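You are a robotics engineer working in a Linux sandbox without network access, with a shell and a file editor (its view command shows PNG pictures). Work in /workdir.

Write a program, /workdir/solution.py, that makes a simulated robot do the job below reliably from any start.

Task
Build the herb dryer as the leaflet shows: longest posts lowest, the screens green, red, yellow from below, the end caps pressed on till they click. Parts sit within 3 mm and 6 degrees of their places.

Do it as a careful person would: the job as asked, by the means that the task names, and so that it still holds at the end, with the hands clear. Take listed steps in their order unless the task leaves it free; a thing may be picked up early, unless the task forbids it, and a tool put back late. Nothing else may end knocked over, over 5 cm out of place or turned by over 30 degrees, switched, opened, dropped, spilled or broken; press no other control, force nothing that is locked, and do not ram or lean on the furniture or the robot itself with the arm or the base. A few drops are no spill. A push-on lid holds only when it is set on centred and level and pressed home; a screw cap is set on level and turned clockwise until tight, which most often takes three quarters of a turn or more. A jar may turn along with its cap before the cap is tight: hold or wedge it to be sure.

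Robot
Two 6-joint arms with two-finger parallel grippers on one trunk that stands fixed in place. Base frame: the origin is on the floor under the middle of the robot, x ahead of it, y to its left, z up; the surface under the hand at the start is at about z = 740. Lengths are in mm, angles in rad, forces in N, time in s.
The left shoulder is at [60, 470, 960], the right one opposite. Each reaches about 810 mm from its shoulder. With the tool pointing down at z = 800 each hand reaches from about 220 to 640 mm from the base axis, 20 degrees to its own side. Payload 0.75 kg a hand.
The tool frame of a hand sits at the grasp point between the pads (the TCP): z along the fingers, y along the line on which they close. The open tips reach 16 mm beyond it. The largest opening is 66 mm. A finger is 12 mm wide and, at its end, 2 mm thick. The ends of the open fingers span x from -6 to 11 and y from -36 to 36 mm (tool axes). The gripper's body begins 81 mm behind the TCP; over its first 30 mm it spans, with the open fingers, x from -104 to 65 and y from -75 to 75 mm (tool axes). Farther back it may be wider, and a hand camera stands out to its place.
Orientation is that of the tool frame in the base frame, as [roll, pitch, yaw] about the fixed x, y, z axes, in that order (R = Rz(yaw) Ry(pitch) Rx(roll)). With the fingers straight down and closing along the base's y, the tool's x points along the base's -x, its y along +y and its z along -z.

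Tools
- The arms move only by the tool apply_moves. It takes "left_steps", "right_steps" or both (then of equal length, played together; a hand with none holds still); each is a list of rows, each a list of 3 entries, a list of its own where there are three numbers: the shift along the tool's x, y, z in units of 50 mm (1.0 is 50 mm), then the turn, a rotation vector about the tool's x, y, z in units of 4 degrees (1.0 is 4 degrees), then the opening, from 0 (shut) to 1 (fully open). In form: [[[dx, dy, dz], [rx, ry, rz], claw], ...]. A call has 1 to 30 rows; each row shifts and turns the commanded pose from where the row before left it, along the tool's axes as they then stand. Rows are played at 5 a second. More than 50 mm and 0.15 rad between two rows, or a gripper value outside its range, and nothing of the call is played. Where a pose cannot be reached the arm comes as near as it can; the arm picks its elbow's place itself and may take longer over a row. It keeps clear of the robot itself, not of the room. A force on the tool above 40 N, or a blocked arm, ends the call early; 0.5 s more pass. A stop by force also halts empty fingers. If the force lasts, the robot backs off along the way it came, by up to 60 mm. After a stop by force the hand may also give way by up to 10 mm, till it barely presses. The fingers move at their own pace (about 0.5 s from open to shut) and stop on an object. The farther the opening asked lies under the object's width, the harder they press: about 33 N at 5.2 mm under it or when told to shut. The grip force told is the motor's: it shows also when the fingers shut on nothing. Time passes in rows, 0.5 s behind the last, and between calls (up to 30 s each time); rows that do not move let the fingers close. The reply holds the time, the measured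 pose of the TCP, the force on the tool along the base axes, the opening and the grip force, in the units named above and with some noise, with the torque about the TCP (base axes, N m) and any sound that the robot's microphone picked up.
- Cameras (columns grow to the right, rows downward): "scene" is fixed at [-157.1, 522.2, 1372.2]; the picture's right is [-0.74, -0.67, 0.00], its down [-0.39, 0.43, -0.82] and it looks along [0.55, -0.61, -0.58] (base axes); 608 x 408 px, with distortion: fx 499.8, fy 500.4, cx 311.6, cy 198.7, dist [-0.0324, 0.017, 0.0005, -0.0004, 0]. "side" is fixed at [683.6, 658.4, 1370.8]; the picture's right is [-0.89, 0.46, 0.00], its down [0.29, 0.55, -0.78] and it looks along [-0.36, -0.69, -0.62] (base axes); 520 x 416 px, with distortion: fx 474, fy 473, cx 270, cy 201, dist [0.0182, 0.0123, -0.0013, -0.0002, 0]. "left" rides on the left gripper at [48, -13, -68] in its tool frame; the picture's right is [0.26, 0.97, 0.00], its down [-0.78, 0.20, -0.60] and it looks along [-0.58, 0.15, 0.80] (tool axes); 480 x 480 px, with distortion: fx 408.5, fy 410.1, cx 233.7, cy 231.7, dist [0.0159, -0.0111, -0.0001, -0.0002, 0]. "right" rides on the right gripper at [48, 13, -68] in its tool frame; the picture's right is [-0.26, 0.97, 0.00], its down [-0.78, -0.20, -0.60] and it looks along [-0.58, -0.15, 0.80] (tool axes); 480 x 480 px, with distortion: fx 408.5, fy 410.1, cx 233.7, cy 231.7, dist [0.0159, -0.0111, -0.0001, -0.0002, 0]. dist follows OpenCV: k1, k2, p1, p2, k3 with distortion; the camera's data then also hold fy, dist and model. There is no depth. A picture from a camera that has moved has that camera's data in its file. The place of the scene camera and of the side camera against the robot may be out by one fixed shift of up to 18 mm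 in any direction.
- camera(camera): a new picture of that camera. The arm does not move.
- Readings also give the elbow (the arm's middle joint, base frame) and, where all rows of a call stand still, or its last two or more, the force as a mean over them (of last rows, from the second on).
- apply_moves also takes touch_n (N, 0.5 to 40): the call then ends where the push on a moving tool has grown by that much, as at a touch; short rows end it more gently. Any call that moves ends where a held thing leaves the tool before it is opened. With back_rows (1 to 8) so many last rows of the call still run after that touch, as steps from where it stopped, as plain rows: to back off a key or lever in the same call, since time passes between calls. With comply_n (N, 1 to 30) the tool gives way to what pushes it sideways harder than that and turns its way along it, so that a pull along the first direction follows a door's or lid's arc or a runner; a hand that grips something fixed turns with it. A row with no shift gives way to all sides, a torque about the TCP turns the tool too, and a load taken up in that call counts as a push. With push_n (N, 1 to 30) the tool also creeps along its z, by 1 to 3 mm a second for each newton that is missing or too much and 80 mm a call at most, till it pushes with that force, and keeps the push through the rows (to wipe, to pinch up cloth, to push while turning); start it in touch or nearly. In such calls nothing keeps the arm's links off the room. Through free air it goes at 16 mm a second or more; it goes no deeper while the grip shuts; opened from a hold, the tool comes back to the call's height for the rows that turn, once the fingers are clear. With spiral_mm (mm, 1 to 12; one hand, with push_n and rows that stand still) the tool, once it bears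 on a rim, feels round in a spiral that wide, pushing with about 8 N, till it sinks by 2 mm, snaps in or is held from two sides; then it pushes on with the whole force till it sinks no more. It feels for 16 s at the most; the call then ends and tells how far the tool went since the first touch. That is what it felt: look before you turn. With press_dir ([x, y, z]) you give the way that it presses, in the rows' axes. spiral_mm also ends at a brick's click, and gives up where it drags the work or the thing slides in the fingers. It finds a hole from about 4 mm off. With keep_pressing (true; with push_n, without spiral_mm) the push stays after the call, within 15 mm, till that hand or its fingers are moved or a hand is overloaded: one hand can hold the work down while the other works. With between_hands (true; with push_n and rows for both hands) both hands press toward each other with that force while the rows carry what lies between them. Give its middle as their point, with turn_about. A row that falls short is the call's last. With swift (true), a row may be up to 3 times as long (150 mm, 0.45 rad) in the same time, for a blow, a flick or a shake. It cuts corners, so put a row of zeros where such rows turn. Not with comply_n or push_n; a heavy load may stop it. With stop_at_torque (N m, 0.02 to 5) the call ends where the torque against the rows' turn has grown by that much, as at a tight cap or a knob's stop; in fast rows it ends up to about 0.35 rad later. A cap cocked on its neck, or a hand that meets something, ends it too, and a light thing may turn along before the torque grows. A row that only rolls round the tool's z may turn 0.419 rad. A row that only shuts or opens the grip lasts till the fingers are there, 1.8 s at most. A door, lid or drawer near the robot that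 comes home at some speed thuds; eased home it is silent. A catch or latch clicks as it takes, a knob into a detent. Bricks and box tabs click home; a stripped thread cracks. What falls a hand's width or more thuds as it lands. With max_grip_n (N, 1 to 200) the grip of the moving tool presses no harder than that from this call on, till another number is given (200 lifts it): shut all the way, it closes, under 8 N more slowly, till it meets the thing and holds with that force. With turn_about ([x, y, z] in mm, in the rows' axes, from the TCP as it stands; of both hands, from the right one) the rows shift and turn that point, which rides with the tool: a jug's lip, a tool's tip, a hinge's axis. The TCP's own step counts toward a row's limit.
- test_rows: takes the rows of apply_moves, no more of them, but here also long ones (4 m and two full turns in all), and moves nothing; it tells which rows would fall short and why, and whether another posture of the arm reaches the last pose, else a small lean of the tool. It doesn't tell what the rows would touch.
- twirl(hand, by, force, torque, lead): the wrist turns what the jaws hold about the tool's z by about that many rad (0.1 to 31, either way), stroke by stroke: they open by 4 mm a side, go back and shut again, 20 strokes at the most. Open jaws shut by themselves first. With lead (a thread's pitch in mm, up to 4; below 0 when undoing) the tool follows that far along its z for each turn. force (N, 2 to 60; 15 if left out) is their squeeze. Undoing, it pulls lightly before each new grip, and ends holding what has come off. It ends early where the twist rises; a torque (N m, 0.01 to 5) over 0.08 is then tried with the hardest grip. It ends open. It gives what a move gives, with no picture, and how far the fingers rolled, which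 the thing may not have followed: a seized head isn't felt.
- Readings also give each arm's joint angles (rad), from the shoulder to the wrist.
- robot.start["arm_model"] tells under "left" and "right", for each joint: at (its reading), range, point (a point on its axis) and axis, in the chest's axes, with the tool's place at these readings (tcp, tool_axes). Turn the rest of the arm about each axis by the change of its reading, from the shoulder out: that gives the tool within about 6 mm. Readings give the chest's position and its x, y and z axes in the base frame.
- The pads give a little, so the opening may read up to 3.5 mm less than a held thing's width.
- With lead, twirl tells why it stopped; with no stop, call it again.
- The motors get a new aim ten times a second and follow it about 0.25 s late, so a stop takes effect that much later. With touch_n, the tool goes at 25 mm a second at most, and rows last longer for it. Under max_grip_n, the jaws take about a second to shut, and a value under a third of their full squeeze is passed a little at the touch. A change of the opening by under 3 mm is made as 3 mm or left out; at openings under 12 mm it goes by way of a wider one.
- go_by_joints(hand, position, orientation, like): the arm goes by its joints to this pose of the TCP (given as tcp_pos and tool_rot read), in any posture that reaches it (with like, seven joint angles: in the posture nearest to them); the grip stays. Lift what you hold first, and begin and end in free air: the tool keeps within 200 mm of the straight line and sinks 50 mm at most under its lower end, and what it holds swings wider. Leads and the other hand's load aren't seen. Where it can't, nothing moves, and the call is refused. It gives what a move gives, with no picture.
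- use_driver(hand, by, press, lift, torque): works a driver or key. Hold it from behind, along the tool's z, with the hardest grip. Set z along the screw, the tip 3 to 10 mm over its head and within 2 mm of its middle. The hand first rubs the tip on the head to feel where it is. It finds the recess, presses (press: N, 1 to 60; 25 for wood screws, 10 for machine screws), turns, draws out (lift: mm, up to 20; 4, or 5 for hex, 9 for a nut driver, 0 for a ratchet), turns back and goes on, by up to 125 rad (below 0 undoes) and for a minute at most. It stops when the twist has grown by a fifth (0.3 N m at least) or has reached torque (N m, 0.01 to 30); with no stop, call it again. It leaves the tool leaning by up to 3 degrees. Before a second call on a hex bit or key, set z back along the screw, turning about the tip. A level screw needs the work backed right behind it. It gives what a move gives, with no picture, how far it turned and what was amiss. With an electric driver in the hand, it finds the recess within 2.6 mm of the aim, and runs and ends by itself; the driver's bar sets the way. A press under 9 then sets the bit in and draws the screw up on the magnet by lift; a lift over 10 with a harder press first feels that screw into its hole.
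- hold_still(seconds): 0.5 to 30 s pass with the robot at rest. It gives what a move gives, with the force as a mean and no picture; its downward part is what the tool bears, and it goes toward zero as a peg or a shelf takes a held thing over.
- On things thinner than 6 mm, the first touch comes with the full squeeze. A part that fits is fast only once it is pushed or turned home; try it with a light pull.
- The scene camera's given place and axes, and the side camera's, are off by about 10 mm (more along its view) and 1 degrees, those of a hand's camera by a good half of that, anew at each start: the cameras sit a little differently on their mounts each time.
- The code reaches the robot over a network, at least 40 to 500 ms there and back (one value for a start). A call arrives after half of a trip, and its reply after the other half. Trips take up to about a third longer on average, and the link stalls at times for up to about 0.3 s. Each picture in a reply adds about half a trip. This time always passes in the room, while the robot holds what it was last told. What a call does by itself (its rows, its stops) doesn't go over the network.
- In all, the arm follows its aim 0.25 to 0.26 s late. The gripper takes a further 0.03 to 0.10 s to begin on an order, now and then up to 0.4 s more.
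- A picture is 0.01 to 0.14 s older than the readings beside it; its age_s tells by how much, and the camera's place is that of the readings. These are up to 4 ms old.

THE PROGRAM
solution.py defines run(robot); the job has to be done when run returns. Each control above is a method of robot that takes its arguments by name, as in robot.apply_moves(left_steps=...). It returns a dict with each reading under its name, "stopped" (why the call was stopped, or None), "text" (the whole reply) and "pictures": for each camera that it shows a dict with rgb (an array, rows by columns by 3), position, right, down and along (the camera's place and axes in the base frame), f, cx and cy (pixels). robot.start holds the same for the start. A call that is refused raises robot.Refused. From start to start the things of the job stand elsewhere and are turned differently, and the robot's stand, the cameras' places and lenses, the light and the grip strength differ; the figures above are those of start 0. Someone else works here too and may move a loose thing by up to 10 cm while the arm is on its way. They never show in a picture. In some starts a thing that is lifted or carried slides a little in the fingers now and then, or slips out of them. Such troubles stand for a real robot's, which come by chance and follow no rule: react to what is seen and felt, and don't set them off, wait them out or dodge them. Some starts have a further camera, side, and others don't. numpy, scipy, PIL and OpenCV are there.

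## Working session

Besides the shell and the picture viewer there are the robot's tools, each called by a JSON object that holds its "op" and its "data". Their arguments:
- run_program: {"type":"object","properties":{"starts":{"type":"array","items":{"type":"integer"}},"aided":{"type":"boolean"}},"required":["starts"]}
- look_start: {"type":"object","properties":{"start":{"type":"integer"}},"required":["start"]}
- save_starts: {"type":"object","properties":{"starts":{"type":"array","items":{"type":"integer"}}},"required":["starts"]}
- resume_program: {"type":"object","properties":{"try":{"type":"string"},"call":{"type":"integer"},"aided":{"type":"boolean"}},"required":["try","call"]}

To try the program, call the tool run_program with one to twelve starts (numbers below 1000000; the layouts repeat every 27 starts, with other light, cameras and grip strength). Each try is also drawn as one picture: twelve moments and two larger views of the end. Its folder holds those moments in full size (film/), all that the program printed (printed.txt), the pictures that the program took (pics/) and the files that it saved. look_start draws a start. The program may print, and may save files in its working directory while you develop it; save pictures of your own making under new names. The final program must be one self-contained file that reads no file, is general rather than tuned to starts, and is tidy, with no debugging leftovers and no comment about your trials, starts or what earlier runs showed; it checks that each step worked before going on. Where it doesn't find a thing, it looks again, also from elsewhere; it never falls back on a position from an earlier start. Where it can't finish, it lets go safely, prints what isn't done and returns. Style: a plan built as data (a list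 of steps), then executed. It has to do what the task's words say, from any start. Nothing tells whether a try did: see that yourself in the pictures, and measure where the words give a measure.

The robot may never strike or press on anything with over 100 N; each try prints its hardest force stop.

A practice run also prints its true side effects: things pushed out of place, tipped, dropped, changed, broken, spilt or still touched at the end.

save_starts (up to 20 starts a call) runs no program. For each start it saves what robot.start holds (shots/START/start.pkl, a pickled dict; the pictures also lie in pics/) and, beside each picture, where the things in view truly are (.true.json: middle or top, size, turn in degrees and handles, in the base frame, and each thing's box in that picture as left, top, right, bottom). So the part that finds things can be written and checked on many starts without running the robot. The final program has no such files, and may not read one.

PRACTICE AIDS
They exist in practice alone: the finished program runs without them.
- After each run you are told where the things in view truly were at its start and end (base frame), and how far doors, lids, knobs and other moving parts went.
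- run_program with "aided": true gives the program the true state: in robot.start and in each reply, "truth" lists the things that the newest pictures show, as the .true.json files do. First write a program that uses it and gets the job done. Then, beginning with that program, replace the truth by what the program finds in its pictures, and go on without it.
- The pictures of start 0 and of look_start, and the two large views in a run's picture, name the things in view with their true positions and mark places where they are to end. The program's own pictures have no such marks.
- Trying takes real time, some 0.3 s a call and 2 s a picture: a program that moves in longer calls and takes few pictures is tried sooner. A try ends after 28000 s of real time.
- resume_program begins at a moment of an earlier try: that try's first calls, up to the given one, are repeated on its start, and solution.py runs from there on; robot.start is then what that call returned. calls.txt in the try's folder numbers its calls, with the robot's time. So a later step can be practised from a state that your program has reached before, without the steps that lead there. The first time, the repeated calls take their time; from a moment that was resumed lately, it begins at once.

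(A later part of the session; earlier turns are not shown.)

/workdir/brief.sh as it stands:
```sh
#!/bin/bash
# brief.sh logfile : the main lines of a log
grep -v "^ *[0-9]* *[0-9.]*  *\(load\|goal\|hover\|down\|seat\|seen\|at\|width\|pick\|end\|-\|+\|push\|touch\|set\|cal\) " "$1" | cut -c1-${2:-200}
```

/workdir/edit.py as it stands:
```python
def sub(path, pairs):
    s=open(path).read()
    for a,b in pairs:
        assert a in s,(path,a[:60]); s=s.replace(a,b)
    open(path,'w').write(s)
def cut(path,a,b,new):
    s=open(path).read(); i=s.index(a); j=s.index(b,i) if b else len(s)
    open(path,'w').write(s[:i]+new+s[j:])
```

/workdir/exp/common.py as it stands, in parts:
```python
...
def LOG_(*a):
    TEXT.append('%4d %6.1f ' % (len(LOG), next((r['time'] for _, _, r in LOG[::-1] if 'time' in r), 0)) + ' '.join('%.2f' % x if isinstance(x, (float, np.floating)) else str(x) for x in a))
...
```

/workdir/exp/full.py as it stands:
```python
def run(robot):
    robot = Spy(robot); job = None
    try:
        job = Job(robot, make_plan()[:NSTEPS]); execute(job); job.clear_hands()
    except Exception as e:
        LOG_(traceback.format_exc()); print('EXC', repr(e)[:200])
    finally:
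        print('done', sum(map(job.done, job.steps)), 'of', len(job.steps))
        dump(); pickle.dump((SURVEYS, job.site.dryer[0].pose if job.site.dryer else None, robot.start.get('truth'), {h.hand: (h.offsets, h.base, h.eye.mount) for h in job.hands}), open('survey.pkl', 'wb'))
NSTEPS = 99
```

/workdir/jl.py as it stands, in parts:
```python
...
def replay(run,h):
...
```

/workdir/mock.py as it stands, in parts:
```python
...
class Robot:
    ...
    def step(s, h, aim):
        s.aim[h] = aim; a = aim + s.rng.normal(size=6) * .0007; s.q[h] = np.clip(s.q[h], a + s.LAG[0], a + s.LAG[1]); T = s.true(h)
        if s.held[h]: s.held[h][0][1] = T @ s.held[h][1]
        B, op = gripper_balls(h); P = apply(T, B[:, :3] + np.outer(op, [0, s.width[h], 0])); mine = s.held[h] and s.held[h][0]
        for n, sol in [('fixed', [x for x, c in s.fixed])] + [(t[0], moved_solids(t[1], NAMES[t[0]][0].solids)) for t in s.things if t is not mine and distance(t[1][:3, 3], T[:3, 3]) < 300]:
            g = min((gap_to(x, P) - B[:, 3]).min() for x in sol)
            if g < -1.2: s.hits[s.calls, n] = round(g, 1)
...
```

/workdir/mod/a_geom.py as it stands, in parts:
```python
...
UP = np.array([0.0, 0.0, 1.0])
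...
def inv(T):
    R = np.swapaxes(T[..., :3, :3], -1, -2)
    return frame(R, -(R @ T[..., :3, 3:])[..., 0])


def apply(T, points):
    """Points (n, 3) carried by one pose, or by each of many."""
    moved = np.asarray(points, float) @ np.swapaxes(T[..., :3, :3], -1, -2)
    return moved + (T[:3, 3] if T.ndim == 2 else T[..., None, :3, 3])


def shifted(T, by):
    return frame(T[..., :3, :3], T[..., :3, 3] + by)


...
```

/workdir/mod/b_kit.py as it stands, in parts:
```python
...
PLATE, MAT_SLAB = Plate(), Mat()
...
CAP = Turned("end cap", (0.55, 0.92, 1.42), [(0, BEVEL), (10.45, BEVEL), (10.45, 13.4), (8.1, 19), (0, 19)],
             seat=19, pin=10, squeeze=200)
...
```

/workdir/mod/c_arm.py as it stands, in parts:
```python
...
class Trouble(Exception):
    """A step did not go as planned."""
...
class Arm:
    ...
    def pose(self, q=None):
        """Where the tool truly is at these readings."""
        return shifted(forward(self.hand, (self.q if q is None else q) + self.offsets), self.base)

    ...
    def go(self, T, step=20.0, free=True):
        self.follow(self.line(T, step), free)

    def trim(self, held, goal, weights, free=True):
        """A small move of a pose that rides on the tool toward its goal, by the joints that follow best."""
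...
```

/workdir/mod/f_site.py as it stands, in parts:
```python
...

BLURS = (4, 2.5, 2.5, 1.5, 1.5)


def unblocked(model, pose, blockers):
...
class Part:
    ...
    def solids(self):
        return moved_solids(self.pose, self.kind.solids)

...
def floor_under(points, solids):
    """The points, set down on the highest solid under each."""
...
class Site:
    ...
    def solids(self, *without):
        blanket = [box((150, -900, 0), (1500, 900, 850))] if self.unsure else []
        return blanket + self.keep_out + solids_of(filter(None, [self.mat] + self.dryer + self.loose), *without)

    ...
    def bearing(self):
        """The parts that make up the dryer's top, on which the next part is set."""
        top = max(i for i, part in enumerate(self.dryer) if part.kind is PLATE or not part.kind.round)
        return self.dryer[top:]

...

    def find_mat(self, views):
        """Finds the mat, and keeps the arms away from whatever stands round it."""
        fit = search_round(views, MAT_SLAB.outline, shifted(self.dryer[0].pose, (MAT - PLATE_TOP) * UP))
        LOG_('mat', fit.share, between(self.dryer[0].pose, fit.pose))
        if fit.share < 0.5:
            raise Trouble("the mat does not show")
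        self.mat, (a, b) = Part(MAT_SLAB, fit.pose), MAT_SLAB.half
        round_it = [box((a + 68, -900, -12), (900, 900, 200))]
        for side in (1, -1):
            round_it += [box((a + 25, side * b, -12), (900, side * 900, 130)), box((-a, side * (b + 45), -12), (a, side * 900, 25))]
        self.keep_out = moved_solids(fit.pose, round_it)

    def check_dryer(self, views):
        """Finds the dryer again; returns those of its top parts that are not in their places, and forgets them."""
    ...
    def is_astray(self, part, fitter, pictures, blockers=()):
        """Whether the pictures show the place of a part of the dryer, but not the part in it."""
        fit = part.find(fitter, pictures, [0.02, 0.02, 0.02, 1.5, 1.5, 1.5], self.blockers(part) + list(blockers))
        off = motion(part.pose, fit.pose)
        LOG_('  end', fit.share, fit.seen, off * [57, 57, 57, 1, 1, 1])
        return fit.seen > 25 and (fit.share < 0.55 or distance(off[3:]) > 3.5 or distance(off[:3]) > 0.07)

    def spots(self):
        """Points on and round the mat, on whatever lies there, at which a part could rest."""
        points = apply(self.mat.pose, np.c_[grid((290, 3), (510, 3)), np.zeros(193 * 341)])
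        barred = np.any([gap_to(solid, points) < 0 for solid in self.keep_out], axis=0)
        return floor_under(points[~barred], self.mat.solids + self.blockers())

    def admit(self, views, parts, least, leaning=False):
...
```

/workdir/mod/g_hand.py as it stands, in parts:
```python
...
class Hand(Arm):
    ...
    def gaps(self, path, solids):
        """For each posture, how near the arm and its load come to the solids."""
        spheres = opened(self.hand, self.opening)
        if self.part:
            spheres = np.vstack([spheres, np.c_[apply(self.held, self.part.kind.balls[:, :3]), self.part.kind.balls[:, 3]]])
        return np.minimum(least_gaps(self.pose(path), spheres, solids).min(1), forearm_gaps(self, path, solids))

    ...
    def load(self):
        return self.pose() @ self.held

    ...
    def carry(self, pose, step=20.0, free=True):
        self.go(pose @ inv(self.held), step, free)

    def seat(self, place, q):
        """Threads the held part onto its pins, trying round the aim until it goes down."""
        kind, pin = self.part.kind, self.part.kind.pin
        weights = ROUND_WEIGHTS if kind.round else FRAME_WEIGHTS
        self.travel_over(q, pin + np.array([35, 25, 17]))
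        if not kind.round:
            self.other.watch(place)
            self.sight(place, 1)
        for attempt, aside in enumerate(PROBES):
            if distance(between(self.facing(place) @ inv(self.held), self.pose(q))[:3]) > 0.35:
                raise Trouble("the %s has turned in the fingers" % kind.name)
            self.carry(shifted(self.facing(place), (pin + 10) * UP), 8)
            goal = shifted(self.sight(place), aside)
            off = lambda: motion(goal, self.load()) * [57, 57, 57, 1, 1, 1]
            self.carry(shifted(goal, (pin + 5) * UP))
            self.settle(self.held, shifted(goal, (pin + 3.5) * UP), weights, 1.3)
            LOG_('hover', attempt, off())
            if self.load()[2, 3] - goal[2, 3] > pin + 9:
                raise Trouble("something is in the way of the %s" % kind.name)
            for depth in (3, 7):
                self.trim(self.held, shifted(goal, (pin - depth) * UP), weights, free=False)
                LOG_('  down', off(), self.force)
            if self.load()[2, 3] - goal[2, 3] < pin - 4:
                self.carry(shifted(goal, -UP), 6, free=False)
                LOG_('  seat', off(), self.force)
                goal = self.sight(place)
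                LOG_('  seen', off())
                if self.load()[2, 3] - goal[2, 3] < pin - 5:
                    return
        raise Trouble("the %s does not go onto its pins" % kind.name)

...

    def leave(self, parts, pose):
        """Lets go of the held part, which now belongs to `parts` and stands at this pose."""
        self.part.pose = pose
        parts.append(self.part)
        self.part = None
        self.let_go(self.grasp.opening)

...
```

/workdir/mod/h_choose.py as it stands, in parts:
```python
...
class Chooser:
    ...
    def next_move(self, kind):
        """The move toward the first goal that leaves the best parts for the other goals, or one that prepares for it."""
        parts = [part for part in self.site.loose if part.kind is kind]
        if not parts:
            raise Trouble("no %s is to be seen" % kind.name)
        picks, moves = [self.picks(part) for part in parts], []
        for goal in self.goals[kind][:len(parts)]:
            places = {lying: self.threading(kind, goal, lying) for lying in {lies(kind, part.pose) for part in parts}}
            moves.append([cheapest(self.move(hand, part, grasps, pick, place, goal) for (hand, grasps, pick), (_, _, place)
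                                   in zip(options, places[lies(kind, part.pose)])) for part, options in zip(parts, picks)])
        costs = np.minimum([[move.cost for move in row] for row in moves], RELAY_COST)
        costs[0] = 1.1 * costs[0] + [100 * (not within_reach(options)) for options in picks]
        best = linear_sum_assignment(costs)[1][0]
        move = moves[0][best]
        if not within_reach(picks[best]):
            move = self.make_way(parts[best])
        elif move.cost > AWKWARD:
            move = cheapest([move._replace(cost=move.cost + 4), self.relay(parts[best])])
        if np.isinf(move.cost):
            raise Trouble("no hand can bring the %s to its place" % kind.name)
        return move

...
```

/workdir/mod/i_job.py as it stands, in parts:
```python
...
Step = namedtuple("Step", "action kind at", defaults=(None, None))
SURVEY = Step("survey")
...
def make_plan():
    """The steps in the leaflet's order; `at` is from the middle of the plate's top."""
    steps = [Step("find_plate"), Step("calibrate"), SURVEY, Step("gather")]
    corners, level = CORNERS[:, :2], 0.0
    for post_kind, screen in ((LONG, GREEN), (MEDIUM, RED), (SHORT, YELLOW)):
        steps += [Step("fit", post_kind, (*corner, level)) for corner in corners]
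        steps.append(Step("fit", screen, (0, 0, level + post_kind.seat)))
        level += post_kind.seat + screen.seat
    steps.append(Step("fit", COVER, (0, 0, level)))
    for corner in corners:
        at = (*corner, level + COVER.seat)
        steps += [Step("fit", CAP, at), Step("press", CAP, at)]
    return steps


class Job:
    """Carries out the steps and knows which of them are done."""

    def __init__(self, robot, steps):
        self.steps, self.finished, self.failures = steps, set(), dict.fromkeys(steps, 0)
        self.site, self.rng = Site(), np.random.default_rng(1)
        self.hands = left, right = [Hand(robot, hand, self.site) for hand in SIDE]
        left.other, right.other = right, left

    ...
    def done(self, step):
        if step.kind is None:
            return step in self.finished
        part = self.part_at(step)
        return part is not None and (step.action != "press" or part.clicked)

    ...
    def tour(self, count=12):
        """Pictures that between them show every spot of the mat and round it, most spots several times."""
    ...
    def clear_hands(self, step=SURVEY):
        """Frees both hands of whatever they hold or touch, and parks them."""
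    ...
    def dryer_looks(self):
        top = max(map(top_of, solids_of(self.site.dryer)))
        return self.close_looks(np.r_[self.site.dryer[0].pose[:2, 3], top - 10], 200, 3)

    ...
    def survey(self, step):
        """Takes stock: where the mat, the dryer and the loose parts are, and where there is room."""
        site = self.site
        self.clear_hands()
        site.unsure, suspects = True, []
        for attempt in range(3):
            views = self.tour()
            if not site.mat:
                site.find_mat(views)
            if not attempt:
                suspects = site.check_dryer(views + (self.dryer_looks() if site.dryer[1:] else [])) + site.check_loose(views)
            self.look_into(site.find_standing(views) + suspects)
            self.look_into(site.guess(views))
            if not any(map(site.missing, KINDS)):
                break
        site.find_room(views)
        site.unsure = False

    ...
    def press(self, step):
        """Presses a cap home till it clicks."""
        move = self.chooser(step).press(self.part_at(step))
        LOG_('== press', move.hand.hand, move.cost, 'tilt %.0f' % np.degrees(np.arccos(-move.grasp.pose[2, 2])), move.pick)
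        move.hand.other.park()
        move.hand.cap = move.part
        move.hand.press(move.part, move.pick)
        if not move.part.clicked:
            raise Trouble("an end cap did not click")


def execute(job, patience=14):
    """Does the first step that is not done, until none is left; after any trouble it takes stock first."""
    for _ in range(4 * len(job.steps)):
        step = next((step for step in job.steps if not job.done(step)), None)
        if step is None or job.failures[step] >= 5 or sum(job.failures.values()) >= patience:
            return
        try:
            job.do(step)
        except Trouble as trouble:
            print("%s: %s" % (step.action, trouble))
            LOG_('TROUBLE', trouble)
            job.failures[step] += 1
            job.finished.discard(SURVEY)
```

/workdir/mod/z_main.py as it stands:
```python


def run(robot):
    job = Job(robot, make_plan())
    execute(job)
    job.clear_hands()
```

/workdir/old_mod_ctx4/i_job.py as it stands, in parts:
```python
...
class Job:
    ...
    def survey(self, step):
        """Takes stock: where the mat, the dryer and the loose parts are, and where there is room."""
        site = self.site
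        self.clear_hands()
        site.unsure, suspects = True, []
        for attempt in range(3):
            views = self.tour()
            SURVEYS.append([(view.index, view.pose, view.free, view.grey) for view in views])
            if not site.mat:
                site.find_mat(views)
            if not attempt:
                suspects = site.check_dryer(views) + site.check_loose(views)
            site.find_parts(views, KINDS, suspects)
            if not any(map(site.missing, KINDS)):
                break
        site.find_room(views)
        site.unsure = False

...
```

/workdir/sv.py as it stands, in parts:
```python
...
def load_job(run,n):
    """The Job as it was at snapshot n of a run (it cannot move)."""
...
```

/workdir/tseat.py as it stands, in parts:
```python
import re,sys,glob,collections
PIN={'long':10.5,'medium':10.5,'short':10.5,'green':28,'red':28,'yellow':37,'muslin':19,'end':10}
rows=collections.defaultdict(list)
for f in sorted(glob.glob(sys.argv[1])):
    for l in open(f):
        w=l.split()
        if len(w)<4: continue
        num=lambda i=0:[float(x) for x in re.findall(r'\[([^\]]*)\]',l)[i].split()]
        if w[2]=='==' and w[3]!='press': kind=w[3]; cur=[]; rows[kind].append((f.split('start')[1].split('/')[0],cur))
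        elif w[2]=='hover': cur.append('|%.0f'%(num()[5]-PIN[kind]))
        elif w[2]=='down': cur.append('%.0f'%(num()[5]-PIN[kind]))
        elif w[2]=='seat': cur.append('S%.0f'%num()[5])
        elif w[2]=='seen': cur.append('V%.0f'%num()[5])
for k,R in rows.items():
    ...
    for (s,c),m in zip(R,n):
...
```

```bash
cd /workdir && python - <<'E'
from edit import *
sub('mod/g_hand.py',[('''            for depth in (3, 7):
                self.trim(self.held, shifted(goal, (pin - depth) * UP), weights, free=False)
                LOG_('  down', off(), self.force)
            if self.load()[2, 3] - goal[2, 3] < pin - 4:
''','''            for depth, promising in ((3, -9), (7, 1.5), (8, 2.5), (9, 4)):
                self.trim(self.held, shifted(goal, (pin - depth) * UP), weights, free=False)
                LOG_('  down', off(), self.force)
                if not promising < self.sunk(goal) < 4:
                    break
            if self.sunk(goal) >= 4:
'''),('''            if self.load()[2, 3] - goal[2, 3] > pin + 9:''','''            if self.sunk(goal) < -9:'''),
('''                if self.load()[2, 3] - goal[2, 3] < pin - 5:''','''                if self.sunk(goal) > min(5, pin - 6):'''),
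('''    def seat(self, place, q):''','''    def sunk(self, goal):
        """How far the held part is down over its pins."""
        return goal[2, 3] + self.part.kind.pin - self.load()[2, 3]

    def seat(self, place, q):'''),
('''    def leave(self, parts, pose):''','''    def abandon(self):
        """Lowers the held part till it meets something, and lets go of it there."""
        for _ in range(20):
            gap = self.gaps(self.q[None], self.site.solids())[0]
            if gap < 2:
                break
            self.go(shifted(self.pose(), -gap * UP), 10, free=False)
        self.leave(self.site.loose, self.load())

    def leave(self, parts, pose):''')])
sub('mod/i_job.py',[('''Step("press", CAP, at)]
    return steps''','''Step("press", CAP, at)]
    return steps + [Step("inspect")]'''),
('''            raise Trouble("an end cap did not click")
''','''            raise Trouble("an end cap did not click")

    def inspect(self, step):
        """Looks over the finished dryer."""
        views = self.dryer_looks()
        self.site.check_dryer(views)
        if any(self.site.is_astray(part, locate_in, views) for part in self.site.bearing()):
            raise Trouble("the cover or an end cap does not show in its place")

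    def stand_back(self):
        """Leaves both hands empty and clear of the work, whatever has happened."""
        for action in (self.clear_hands, self.clear_hands, self.abandon_loads, self.clear_hands):
            try:
                action()
            except Exception as trouble:
                print("standing back:", trouble)
                LOG_('TROUBLE', traceback.format_exc())

    def abandon_loads(self):
        for hand in self.hands:
            if hand.part:
                hand.abandon()
'''),
('''        except Trouble as trouble:
            print("%s: %s" % (step.action, trouble))
            LOG_('TROUBLE', trouble)
''','''        except Exception as trouble:
            print("%s: %s" % (describe(step), trouble))
            LOG_('TROUBLE', trouble if isinstance(trouble, Trouble) else traceback.format_exc())
'''),
('''class Job:''','''def describe(step):
    return step.action.replace("_", " ") + (" " + step.kind.name if step.kind else "")


class Job:''')])
open('mod/z_main.py','w').write('''

def run(robot):
    job = Job(robot, make_plan())
    execute(job)
    job.stand_back()
    undone = [describe(step) for step in job.steps if step != SURVEY and not job.done(step)]
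    print("Not done: " + ", ".join(undone) if undone else "The dryer is built and all four caps have clicked.")
''')
sub('exp/full.py',[('job.clear_hands()','job.stand_back()')])
E
cat exp/full.py; ./build.sh exp/full.py; mkdir -p /tmp/mk && cd /tmp/mk && export OMP_NUM_THREADS=1; sed -n '/__main__/,$p' /workdir/mock.py; tail -12 /workdir/mock.py
```

```text
def run(robot):
    robot = Spy(robot); job = None
    try:
        job = Job(robot, make_plan()[:NSTEPS]); execute(job); job.stand_back()
    except Exception as e:
        LOG_(traceback.format_exc()); print('EXC', repr(e)[:200])
    finally:
        print('done', sum(map(job.done, job.steps)), 'of', len(job.steps))
        dump(); pickle.dump((SURVEYS, job.site.dryer[0].pose if job.site.dryer else None, robot.start.get('truth'), {h.hand: (h.offsets, h.base, h.eye.mount) for h in job.hands}), open('survey.pkl', 'wb'))
NSTEPS = 99
if __name__ == '__main__':
    st = int(sys.argv[1]); src = open(sys.argv[2] if len(sys.argv) > 2 else '/workdir/solution.py').read(); os.makedirs(f'/tmp/mock{st}', exist_ok=True); os.chdir(f'/tmp/mock{st}')
    g = {}; exec(compile(src, '/workdir/solution.py', 'exec'), g); g['Eye'].sight_fingers = lambda s, v: s.of_fingers.append(g['sighting'](None, s.told_mount, np.eye(6) * 1e6, (0.001, 0.15))); r = Robot(st); t0 = time.time(); g['run'](r)
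    print(f'\nmock {st}: {r.calls} calls {r.pics} pics {r.t:.0f}s sim {time.time() - t0:.0f}s cpu hits', list(r.hits.items())[:6])
                    H = inv(T) @ t[1]; H[1, 3] -= (ys[ins].max() + ys[ins].min()) / 2; P = frame(p=[4, 0, 12]); s.held[h] = t, P @ frame(turn(1, s.rng.normal() * .03)) @ inv(P) @ H; s.width[h] = np.ptp(ys[ins]) - 1.4
        if not s.held[h]: s.width[h] = w
    def go_by_joints(s, hand, position, orientation, like=None):
        json.dumps([position, orientation, like]); T = frame(Rotation.from_euler('xyz', orientation).as_matrix(), position); a = nearest_inverse(hand, T, np.delete(like, 2) * READING_SIGNS[hand])
        if joint_margin(a) < 0: raise s.Refused('reach')
        for x in np.linspace(s.aim[hand], a, 12): s.step(hand, x)
        s.T[hand] = T; s.t += 2; return s.reply()
    def hold_still(s, seconds): s.t += seconds; return s.reply()
if __name__ == '__main__':
    st = int(sys.argv[1]); src = open(sys.argv[2] if len(sys.argv) > 2 else '/workdir/solution.py').read(); os.makedirs(f'/tmp/mock{st}', exist_ok=True); os.chdir(f'/tmp/mock{st}')
    g = {}; exec(compile(src, '/workdir/solution.py', 'exec'), g); g['Eye'].sight_fingers = lambda s, v: s.of_fingers.append(g['sighting'](None, s.told_mount, np.eye(6) * 1e6, (0.001, 0.15))); r = Robot(st); t0 = time.time(); g['run'](r)
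    print(f'\nmock {st}: {r.calls} calls {r.pics} pics {r.t:.0f}s sim {time.time() - t0:.0f}s cpu hits', list(r.hits.items())[:6])
```

```bash
cd /workdir && export OMP_NUM_THREADS=1; cp solution.py /tmp/sol_a.py; (python mock.py 3 /tmp/sol_a.py > /tmp/mock3.txt 2>&1 &); timeout 570 python mock.py 23 /tmp/sol_a.py > /tmp/mock23.txt 2>&1; tail -5 /tmp/mock3.txt /tmp/mock23.txt
```

```text
tail: option used in invalid context -- 5
```

```bash
cd /workdir && sleep 200; for s in 3 23; do tail -n 6 /tmp/mock$s.txt; ls /tmp/mock$s; done; pgrep -fa mock.py
```

```text
fit short post: no short post is to be seen
fit short post: the short post does not sit in its place
fit short post: no short post is to be seen
done 16 of 29

mock 3: 1790 calls 580 pics 2323s sim 761s cpu hits [((546, 'short post'), np.float64(-2.6)), ((1089, 'short post'), np.float64(-1.3)), ((1091, 'short post'), np.float64(-1.4)), ((1097, 'short post'), np.float64(-1.5)), ((1098, 'short post'), np.float64(-1.7)), ((1099, 'short post'), np.float64(-1.5))]
fits.pkl
log.pkl
log.txt
snaps.pkl
survey.pkl
fits.pkl
log.pkl
log.txt
survey.pkl
```

```bash
cd /workdir && cat /tmp/mock3.txt | cut -c1-200 | head -20; ./brief.sh /tmp/mock3/log.txt 170 | sed -n 1,70p; cat /tmp/mock23.txt
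```

```text
fit medium post: the medium post does not sit in its place
fit short post: the short post does not sit in its place
fit short post: the short post does not sit in its place
fit short post: no short post is to be seen
fit short post: no short post is to be seen
fit short post: the short post does not sit in its place
fit short post: no short post is to be seen
fit short post: the short post does not sit in its place
fit short post: no short post is to be seen
done 16 of 29

mock 3: 1790 calls 580 pics 2323s sim 761s cpu hits [((546, 'short post'), np.float64(-2.6)), ((1089, 'short post'), np.float64(-1.3)), ((1091, 'short post'), np.float64(-1.4)), ((1097, 'short post'),
   5    5.8 plate left (480, 0) 455.57 -93.11 [ 0.   0.  -0.9]
  98   92.8 views 0 12
  98   92.8 mat 0.96 [ -0.   -0.    0.  -26.4   0.2 -19.7]
  98   92.8 dryer 0.97 [ 0.   0.   0.  -0.   0.   0.2]
  98   92.8 guess medium post [647.   96.5 750. ] [1. 0. 0.]
 108  104.4 views 1 2
 108  104.4 == long post left cost 5.73 [537.1  33.8 794.4] up [-0. -0.  1.] to [502.6 -23.8 772. ] [0. 0. 1.] tilt 30 [ 0.   0.  51.9] 38.00 [-0.7  0.9  1.1  0.   0.6 -0
 135  130.5 == long post right cost 5.72 [ 453.6 -221.1  794.3] up [0. 0. 1.] to [ 500.5 -163.8  772. ] [0. 0. 1.] tilt 10 [ 2.4  0.  51.5] 38.00 [ 0.5  0.6  1.6  0.1  0.
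 163  157.3 == long post left cost 5.43 [378.1  88.2 794.4] up [ 0. -0.  1.] to [410.6 -22.4 772. ] [0. 0. 1.] tilt 20 [ 1.2  0.  51.8] 38.00 [-0.9  0.5  1.8  0.   0.5  0
 191  184.1 == long post right cost 5.07 [ 452.7 -273.   794.4] up [0. 0. 1.] to [ 408.5 -162.4  772. ] [0. 0. 1.] tilt 10 [ 2.4  0.  51.5] 38.00 [ 0.5  0.5  1.8 -0.1  0.
 222  213.6 == green screen left cost 9.80 [360.  213.3 769.5] up [-0. -0.  1.] to [455.6 -93.1 828. ] [0. 0. 1.] tilt 35 [-51.    7.5  18.2] 30 [-0.5  0.4  2.4 -1.4  0.5
 254  246.7 == medium post left cost 6.37 [552.2 102.5 787.1] up [0. 0. 1.] to [502.6 -23.8 846. ] [0. 0. 1.] tilt 30 [ 0.   0.  37.9] 38.00 [-0.5  0.9  1.2 -0.5  0.8  1.
 282  273.9 == medium post right cost 5.21 [ 488.1 -250.6  787.4] up [ 0. -0.  1.] to [ 500.5 -163.8  846. ] [0. 0. 1.] tilt 10 [ 2.4  0.  37.5] 38.00 [ 0.5  0.6  1.6 -0.
 311  301.8 == medium post right cost 5.70 [ 302.2 -252.8  787.3] up [-0. -0.  1.] to [410.6 -22.4 846. ] [0. 0. 1.] tilt 10 [ 2.4  0.  37.5] 38.00 [ 0.7  0.3  2.3 -0.   
 385  361.1 relay 26.54
 385  361.1 == medium post left cost 26.54 [646.3  98.  749.9] up [ 1.   0.1 -0. ] to [295.6 -75.5 762.2] [-0.3 -1.   0. ] tilt 130 [-11.8   0.   25.6] 38.00 [-0.7  1.2  
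 411  391.9 == medium post right cost 10.03 [ 285.2 -108.2  762.2] up [-0.3 -1.   0. ] to [ 408.5 -162.4  846. ] [0. 0. 1.] tilt 40 [-9.1  0.  36.4] 38.00 [ 0.9  0.5  2.3
 445  428.5 TROUBLE the medium post does not sit in its place
 488  469.0 views 2 12
 501  483.3 views 3 3
 501  483.3 dryer 0.81 [ 0.   0.   0.   0.  -0.1 -0.4]
 501  483.3 == medium post right cost 5.52 [ 406.2 -162.4  890.1] up [-0. -0.  1.] to [ 408.5 -162.4  846. ] [0. 0. 1.] tilt 10 [ 2.4  0.  37.5] 38.00 [ 0.7  0.4  1.6 -0.
 528  508.3 == red screen right cost 8.14 [ 500.9 -398.6  769.6] up [0. 0. 1.] to [455.6 -93.1 888. ] [0. 0. 1.] tilt 5 [-51.    2.8  21.2] 30 [ 0.2  0.5  1.9  0.   0.8 -
 558  539.3 == short post right cost 6.17 [273.8 123.4 784.9] up [0. 0. 1.] to [502.6 -23.8 906. ] [0. 0. 1.] tilt 30 [ 0.   0.  28.9] 38.00 [ 1.2  0.9  1.2 -0.1  0.5  0.
 587  567.8 == short post right cost 6.49 [ 364.7 -208.6  785.2] up [ 0. -0.  1.] to [ 500.5 -163.8  906. ] [0. 0. 1.] tilt 20 [ 1.2  0.  23.8] 38.00 [ 0.9  0.5  2.  -0.7
 615  596.1 TROUBLE the short post does not sit in its place
 658  636.6 views 4 12
 671  650.9 views 5 3
 671  650.9 dryer 0.79 [ 0.   0.   0.   0.2 -0.2 -0.6]
 671  650.9 == short post right cost 6.62 [334.8  59.1 785. ] up [-0.  0.  1.] to [ 500.5 -163.8  906. ] [0. 0. 1.] tilt 10 [ 2.4  0.  23.5] 38.00 [ 1.1  1.   0.9 -0.   1
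 699  677.8 TROUBLE the short post does not sit in its place
 742  718.7 views 6 12
 755  733.0 views 7 3
 755  733.0 dryer 0.80 [ 0.   0.   0.   0.2 -0.4 -0.7]
 755  733.0   gone short post 0.00 0.00 [ 501.4 -166.6  943.9]
 755  733.0 guess short post [ 161.4 -307.8  750. ] [-1.  0.  0.]
 763  740.4 views 8 2
 763  740.4 guess short post [ 161.1 -331.8  750. ] [-1.  0.  0.]
 771  747.8 views 9 2
 771  747.8 guess short post [172.6 421.9 750. ] [-1.   0.2  0. ]
 780  757.2 views 10 2
 780  757.2 guess short post [ 160.3 -382.8  750. ] [-1.  0.  0.]
 789  766.6 views 11 2
 829  805.2 views 12 12
 829  805.2 guess short post [484.2 -23.9 938.9] [-0.  0.  1.]
 839  816.8 views 13 2
 839  816.8 guess short post [164.7 293.  750. ] [-1.   0.2  0. ]
 848  826.2 views 14 2
 848  826.2 guess short post [ 388.6 -448.6  779.3] [-0.1  1.   0. ]
 856  834.7 views 15 2
 856  834.7 guess short post [ 160.1 -397.8  750. ] [-1.  0.  0.]
 864  842.1 views 16 2
 864  842.1 guess short post [ 161.5 -304.8  750. ] [-1.  0.  0.]
 872  849.5 views 17 2
 912  888.1 views 18 12
 912  888.1 guess short post [ 161.5 -304.8  750. ] [-1.  0.  0.]
 919  894.6 views 19 2
 919  894.6 guess short post [ 160.9 -343.8  750. ] [-1.  0.  0.]
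 928  902.9 views 20 2
 928  902.9 guess short post [165.2 148.2 750. ] [-1.  0.  0.]
 940  917.4 views 21 2
 940  917.4 == short post right cost 6.05 [ 391.8 -269.3  784.9] up [ 0. -0.  1.] to [410.6 -22.4 906. ] [0. 0. 1.] tilt 10 [ 2.4  0.  23.5] 38.00 [ 0.5  0.4  2.1 -0.   0
 968  945.3 TROUBLE no short post is to be seen
1011  986.2 views 22 12
1021  995.4 views 23 3
1021  995.4 dryer 0.78 [ 0.   0.   0.   0.1 -0.1 -0.8]
1021  995.4 guess short post [ 161.9 -301.   750. ] [-1.   0.2  0. ]
1029 1002.8 views 24 2
1029 1002.8 guess short post [165.1 145.2 750. ] [-1.  0.  0.]
1038 1012.2 views 25 2
```

```bash
cd /workdir && awk '$1>=411 && $1<=445' /tmp/mock3/log.txt | cut -c1-150 | tail -12; awk '$1>=587 && $1<=615' /tmp/mock3/log.txt | cut -c1-150 | tail -10; sed -n 80,98p mock.py | cut -c1-330
```

```text
 427  410.0 load 1 0.98 52.50 [-0.1 -0.2 -0.1] [-0.1 -0.   0.9]
 434  419.6 load 1 1.00 52.57 [-0.  -0.1 -0. ] [-0.1 -0.   0.1]
 434  419.6 goal 0.98 44.71 [ 0.2 -0.4 -0.7] [-0.  -0.   0.2]
 436  421.4 hover 0 [-0.2  0.4 -0.3 -0.3 -0.5 13.7]
 437  422.3   down [ 0.1  0.3  0.4 -0.2 -0.1  7.3] [0 0 0]
 438  423.2   down [ 0.2  0.3  0.7  0.1 -0.2  3.1] [0 0 0]
 439  424.1   seat [ 0.2 -0.7  0.2  0.7  0.5  5.1] [0 0 0]
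 441  424.8 load 1 1.00 52.58 [-0. -0. -0.] [-0. -0.  0.]
 441  424.8 goal 1.00 39.55 [ 0.2 -0.5 -0.9] [-0.  -0.   0.2]
 441  424.8   seen [ 0.2 -0.7 -0.   0.7  0.6  5.3]
 445  428.5   end 0.91 58.12 [-0.1 -0.1 -0.   0.9  0.2  3.7]
 445  428.5 TROUBLE the medium post does not sit in its place
 605  588.1 goal 0.93 77.06 [ 0.9 -1.9 -1.6] [-0.1  0.  -0. ]
 606  589.0 hover 0 [ 0.1 -0.1  0.  -0.   0.4 16.1]
 607  589.9   down [-0.1  0.8 -1.3 -0.3 -0.2  7.5] [0 0 0]
 608  590.8   down [-0.5  0.9 -0.8  0.1 -0.4  3.4] [0 0 0]
 609  591.7   seat [ 0.4 -0.5 -0.   0.6  0.1  5.3] [0 0 0]
 611  592.4 load 1 0.97 122.19 [-0.  0.  0.] [ 0.  0. -0.]
 611  592.4 goal 0.95 48.57 [ 1.1 -1.9 -1.8] [-0.1 -0.  -0.1]
 611  592.4   seen [ 0.4 -0.5 -0.   0.3  0.2  5.4]
 615  596.1   end 0.98 92.59 [ 0.  -0.1 -0.   1.5 -1.9  3.9]
 615  596.1 TROUBLE the short post does not sit in its place
        for h, rows in (('left', left_steps), ('right', right_steps)):
            if not rows: continue
            json.dumps(rows); assert 1 <= len(rows) <= 30
            for d, r, c in rows:
                d, r = np.array(d) * 50, np.radians(r) * 4
                if distance(d) > 50 or distance(r) > .15 or not 0 <= c <= 1: raise s.Refused('row')
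                s.T[h] = s.T[h] @ frame(rot(r), d); a = nearest_inverse(h, s.T[h], s.aim[h]); assert joint_margin(a) > -1e-6, ('short', a); s.step(h, a); s.t += .2; s.fingers(h, c * 66)
        s.t += .7; r = s.reply(text)
        for h in SIDE:
            if s.width[h] < 1 and any(n == 'end cap' and distance(T[:3, 3], s.true(h)[:3, 3]) < 36 for n, T in s.things) and len(left_steps or right_steps) == 2: r['heard'] = 'snap'
        return r
    def fingers(s, h, w):
        T = s.true(h)
        if s.held[h] and w > s.width[h] + 1:
            t = s.held[h][0]; s.held[h] = None; R = t[1][:3, :3]; k = NAMES[t[0]][0]
            if R[2, 2] > .98: t[1] = frame(turn(2, np.arctan2(R[1, 0], R[0, 0])), t[1][:3, 3])
        if not s.held[h] and w < s.width[h]:
            for t in s.things:
                ys = np.arange(-s.width[h] / 2, s.width[h] / 2, .25); ins = np.zeros(len(ys), bool)
```

```bash
cd /workdir && python - <<'E'
from edit import *
sub('mod/g_hand.py',[('''                self.carry(shifted(goal, -UP), 6, free=False)
''','''                self.carry(shifted(goal, -UP), 6, free=False)
                for _ in range(2):
                    if self.sunk(goal) < pin - 2:
                        self.trim(self.held, shifted(goal, -UP), weights, free=False)
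''')])
sub('mod/h_choose.py',[('''            raise Trouble("no %s is to be seen" % kind.name)
''','''            raise Trouble("no %s is to be seen" % kind.name)
        parts = list(filter(self.site.is_on_dryer, parts)) or parts
''')])
sub('mod/f_site.py',[('''    def find_mat(self, views):''','''    def is_on_dryer(self, part):
        return (np.abs(apply(inv(self.dryer[0].pose), part.middle)[:2]) < PLATE.half).all()

    def find_mat(self, views):'''),
('''axis=0)
        return floor_under(points[~barred]''','''axis=0) | (points[:, 0] < TABLE_EDGE)
        return floor_under(points[~barred]'''),
("BLURS = (4, 2.5, 2.5, 1.5, 1.5)\n","BLURS = (4, 2.5, 2.5, 1.5, 1.5)\nTABLE_EDGE = 190.0\n")])
sub('mod/i_job.py',[('''            views = self.tour()
            if not site.mat:''','''            views = self.tour() + (self.dryer_looks() if site.dryer[1:] else [])
            if not site.mat:'''),('site.check_dryer(views + (self.dryer_looks() if site.dryer[1:] else [])) + ','site.check_dryer(views) + ')])
E
./build.sh exp/full.py
```

```text
(no output)
```

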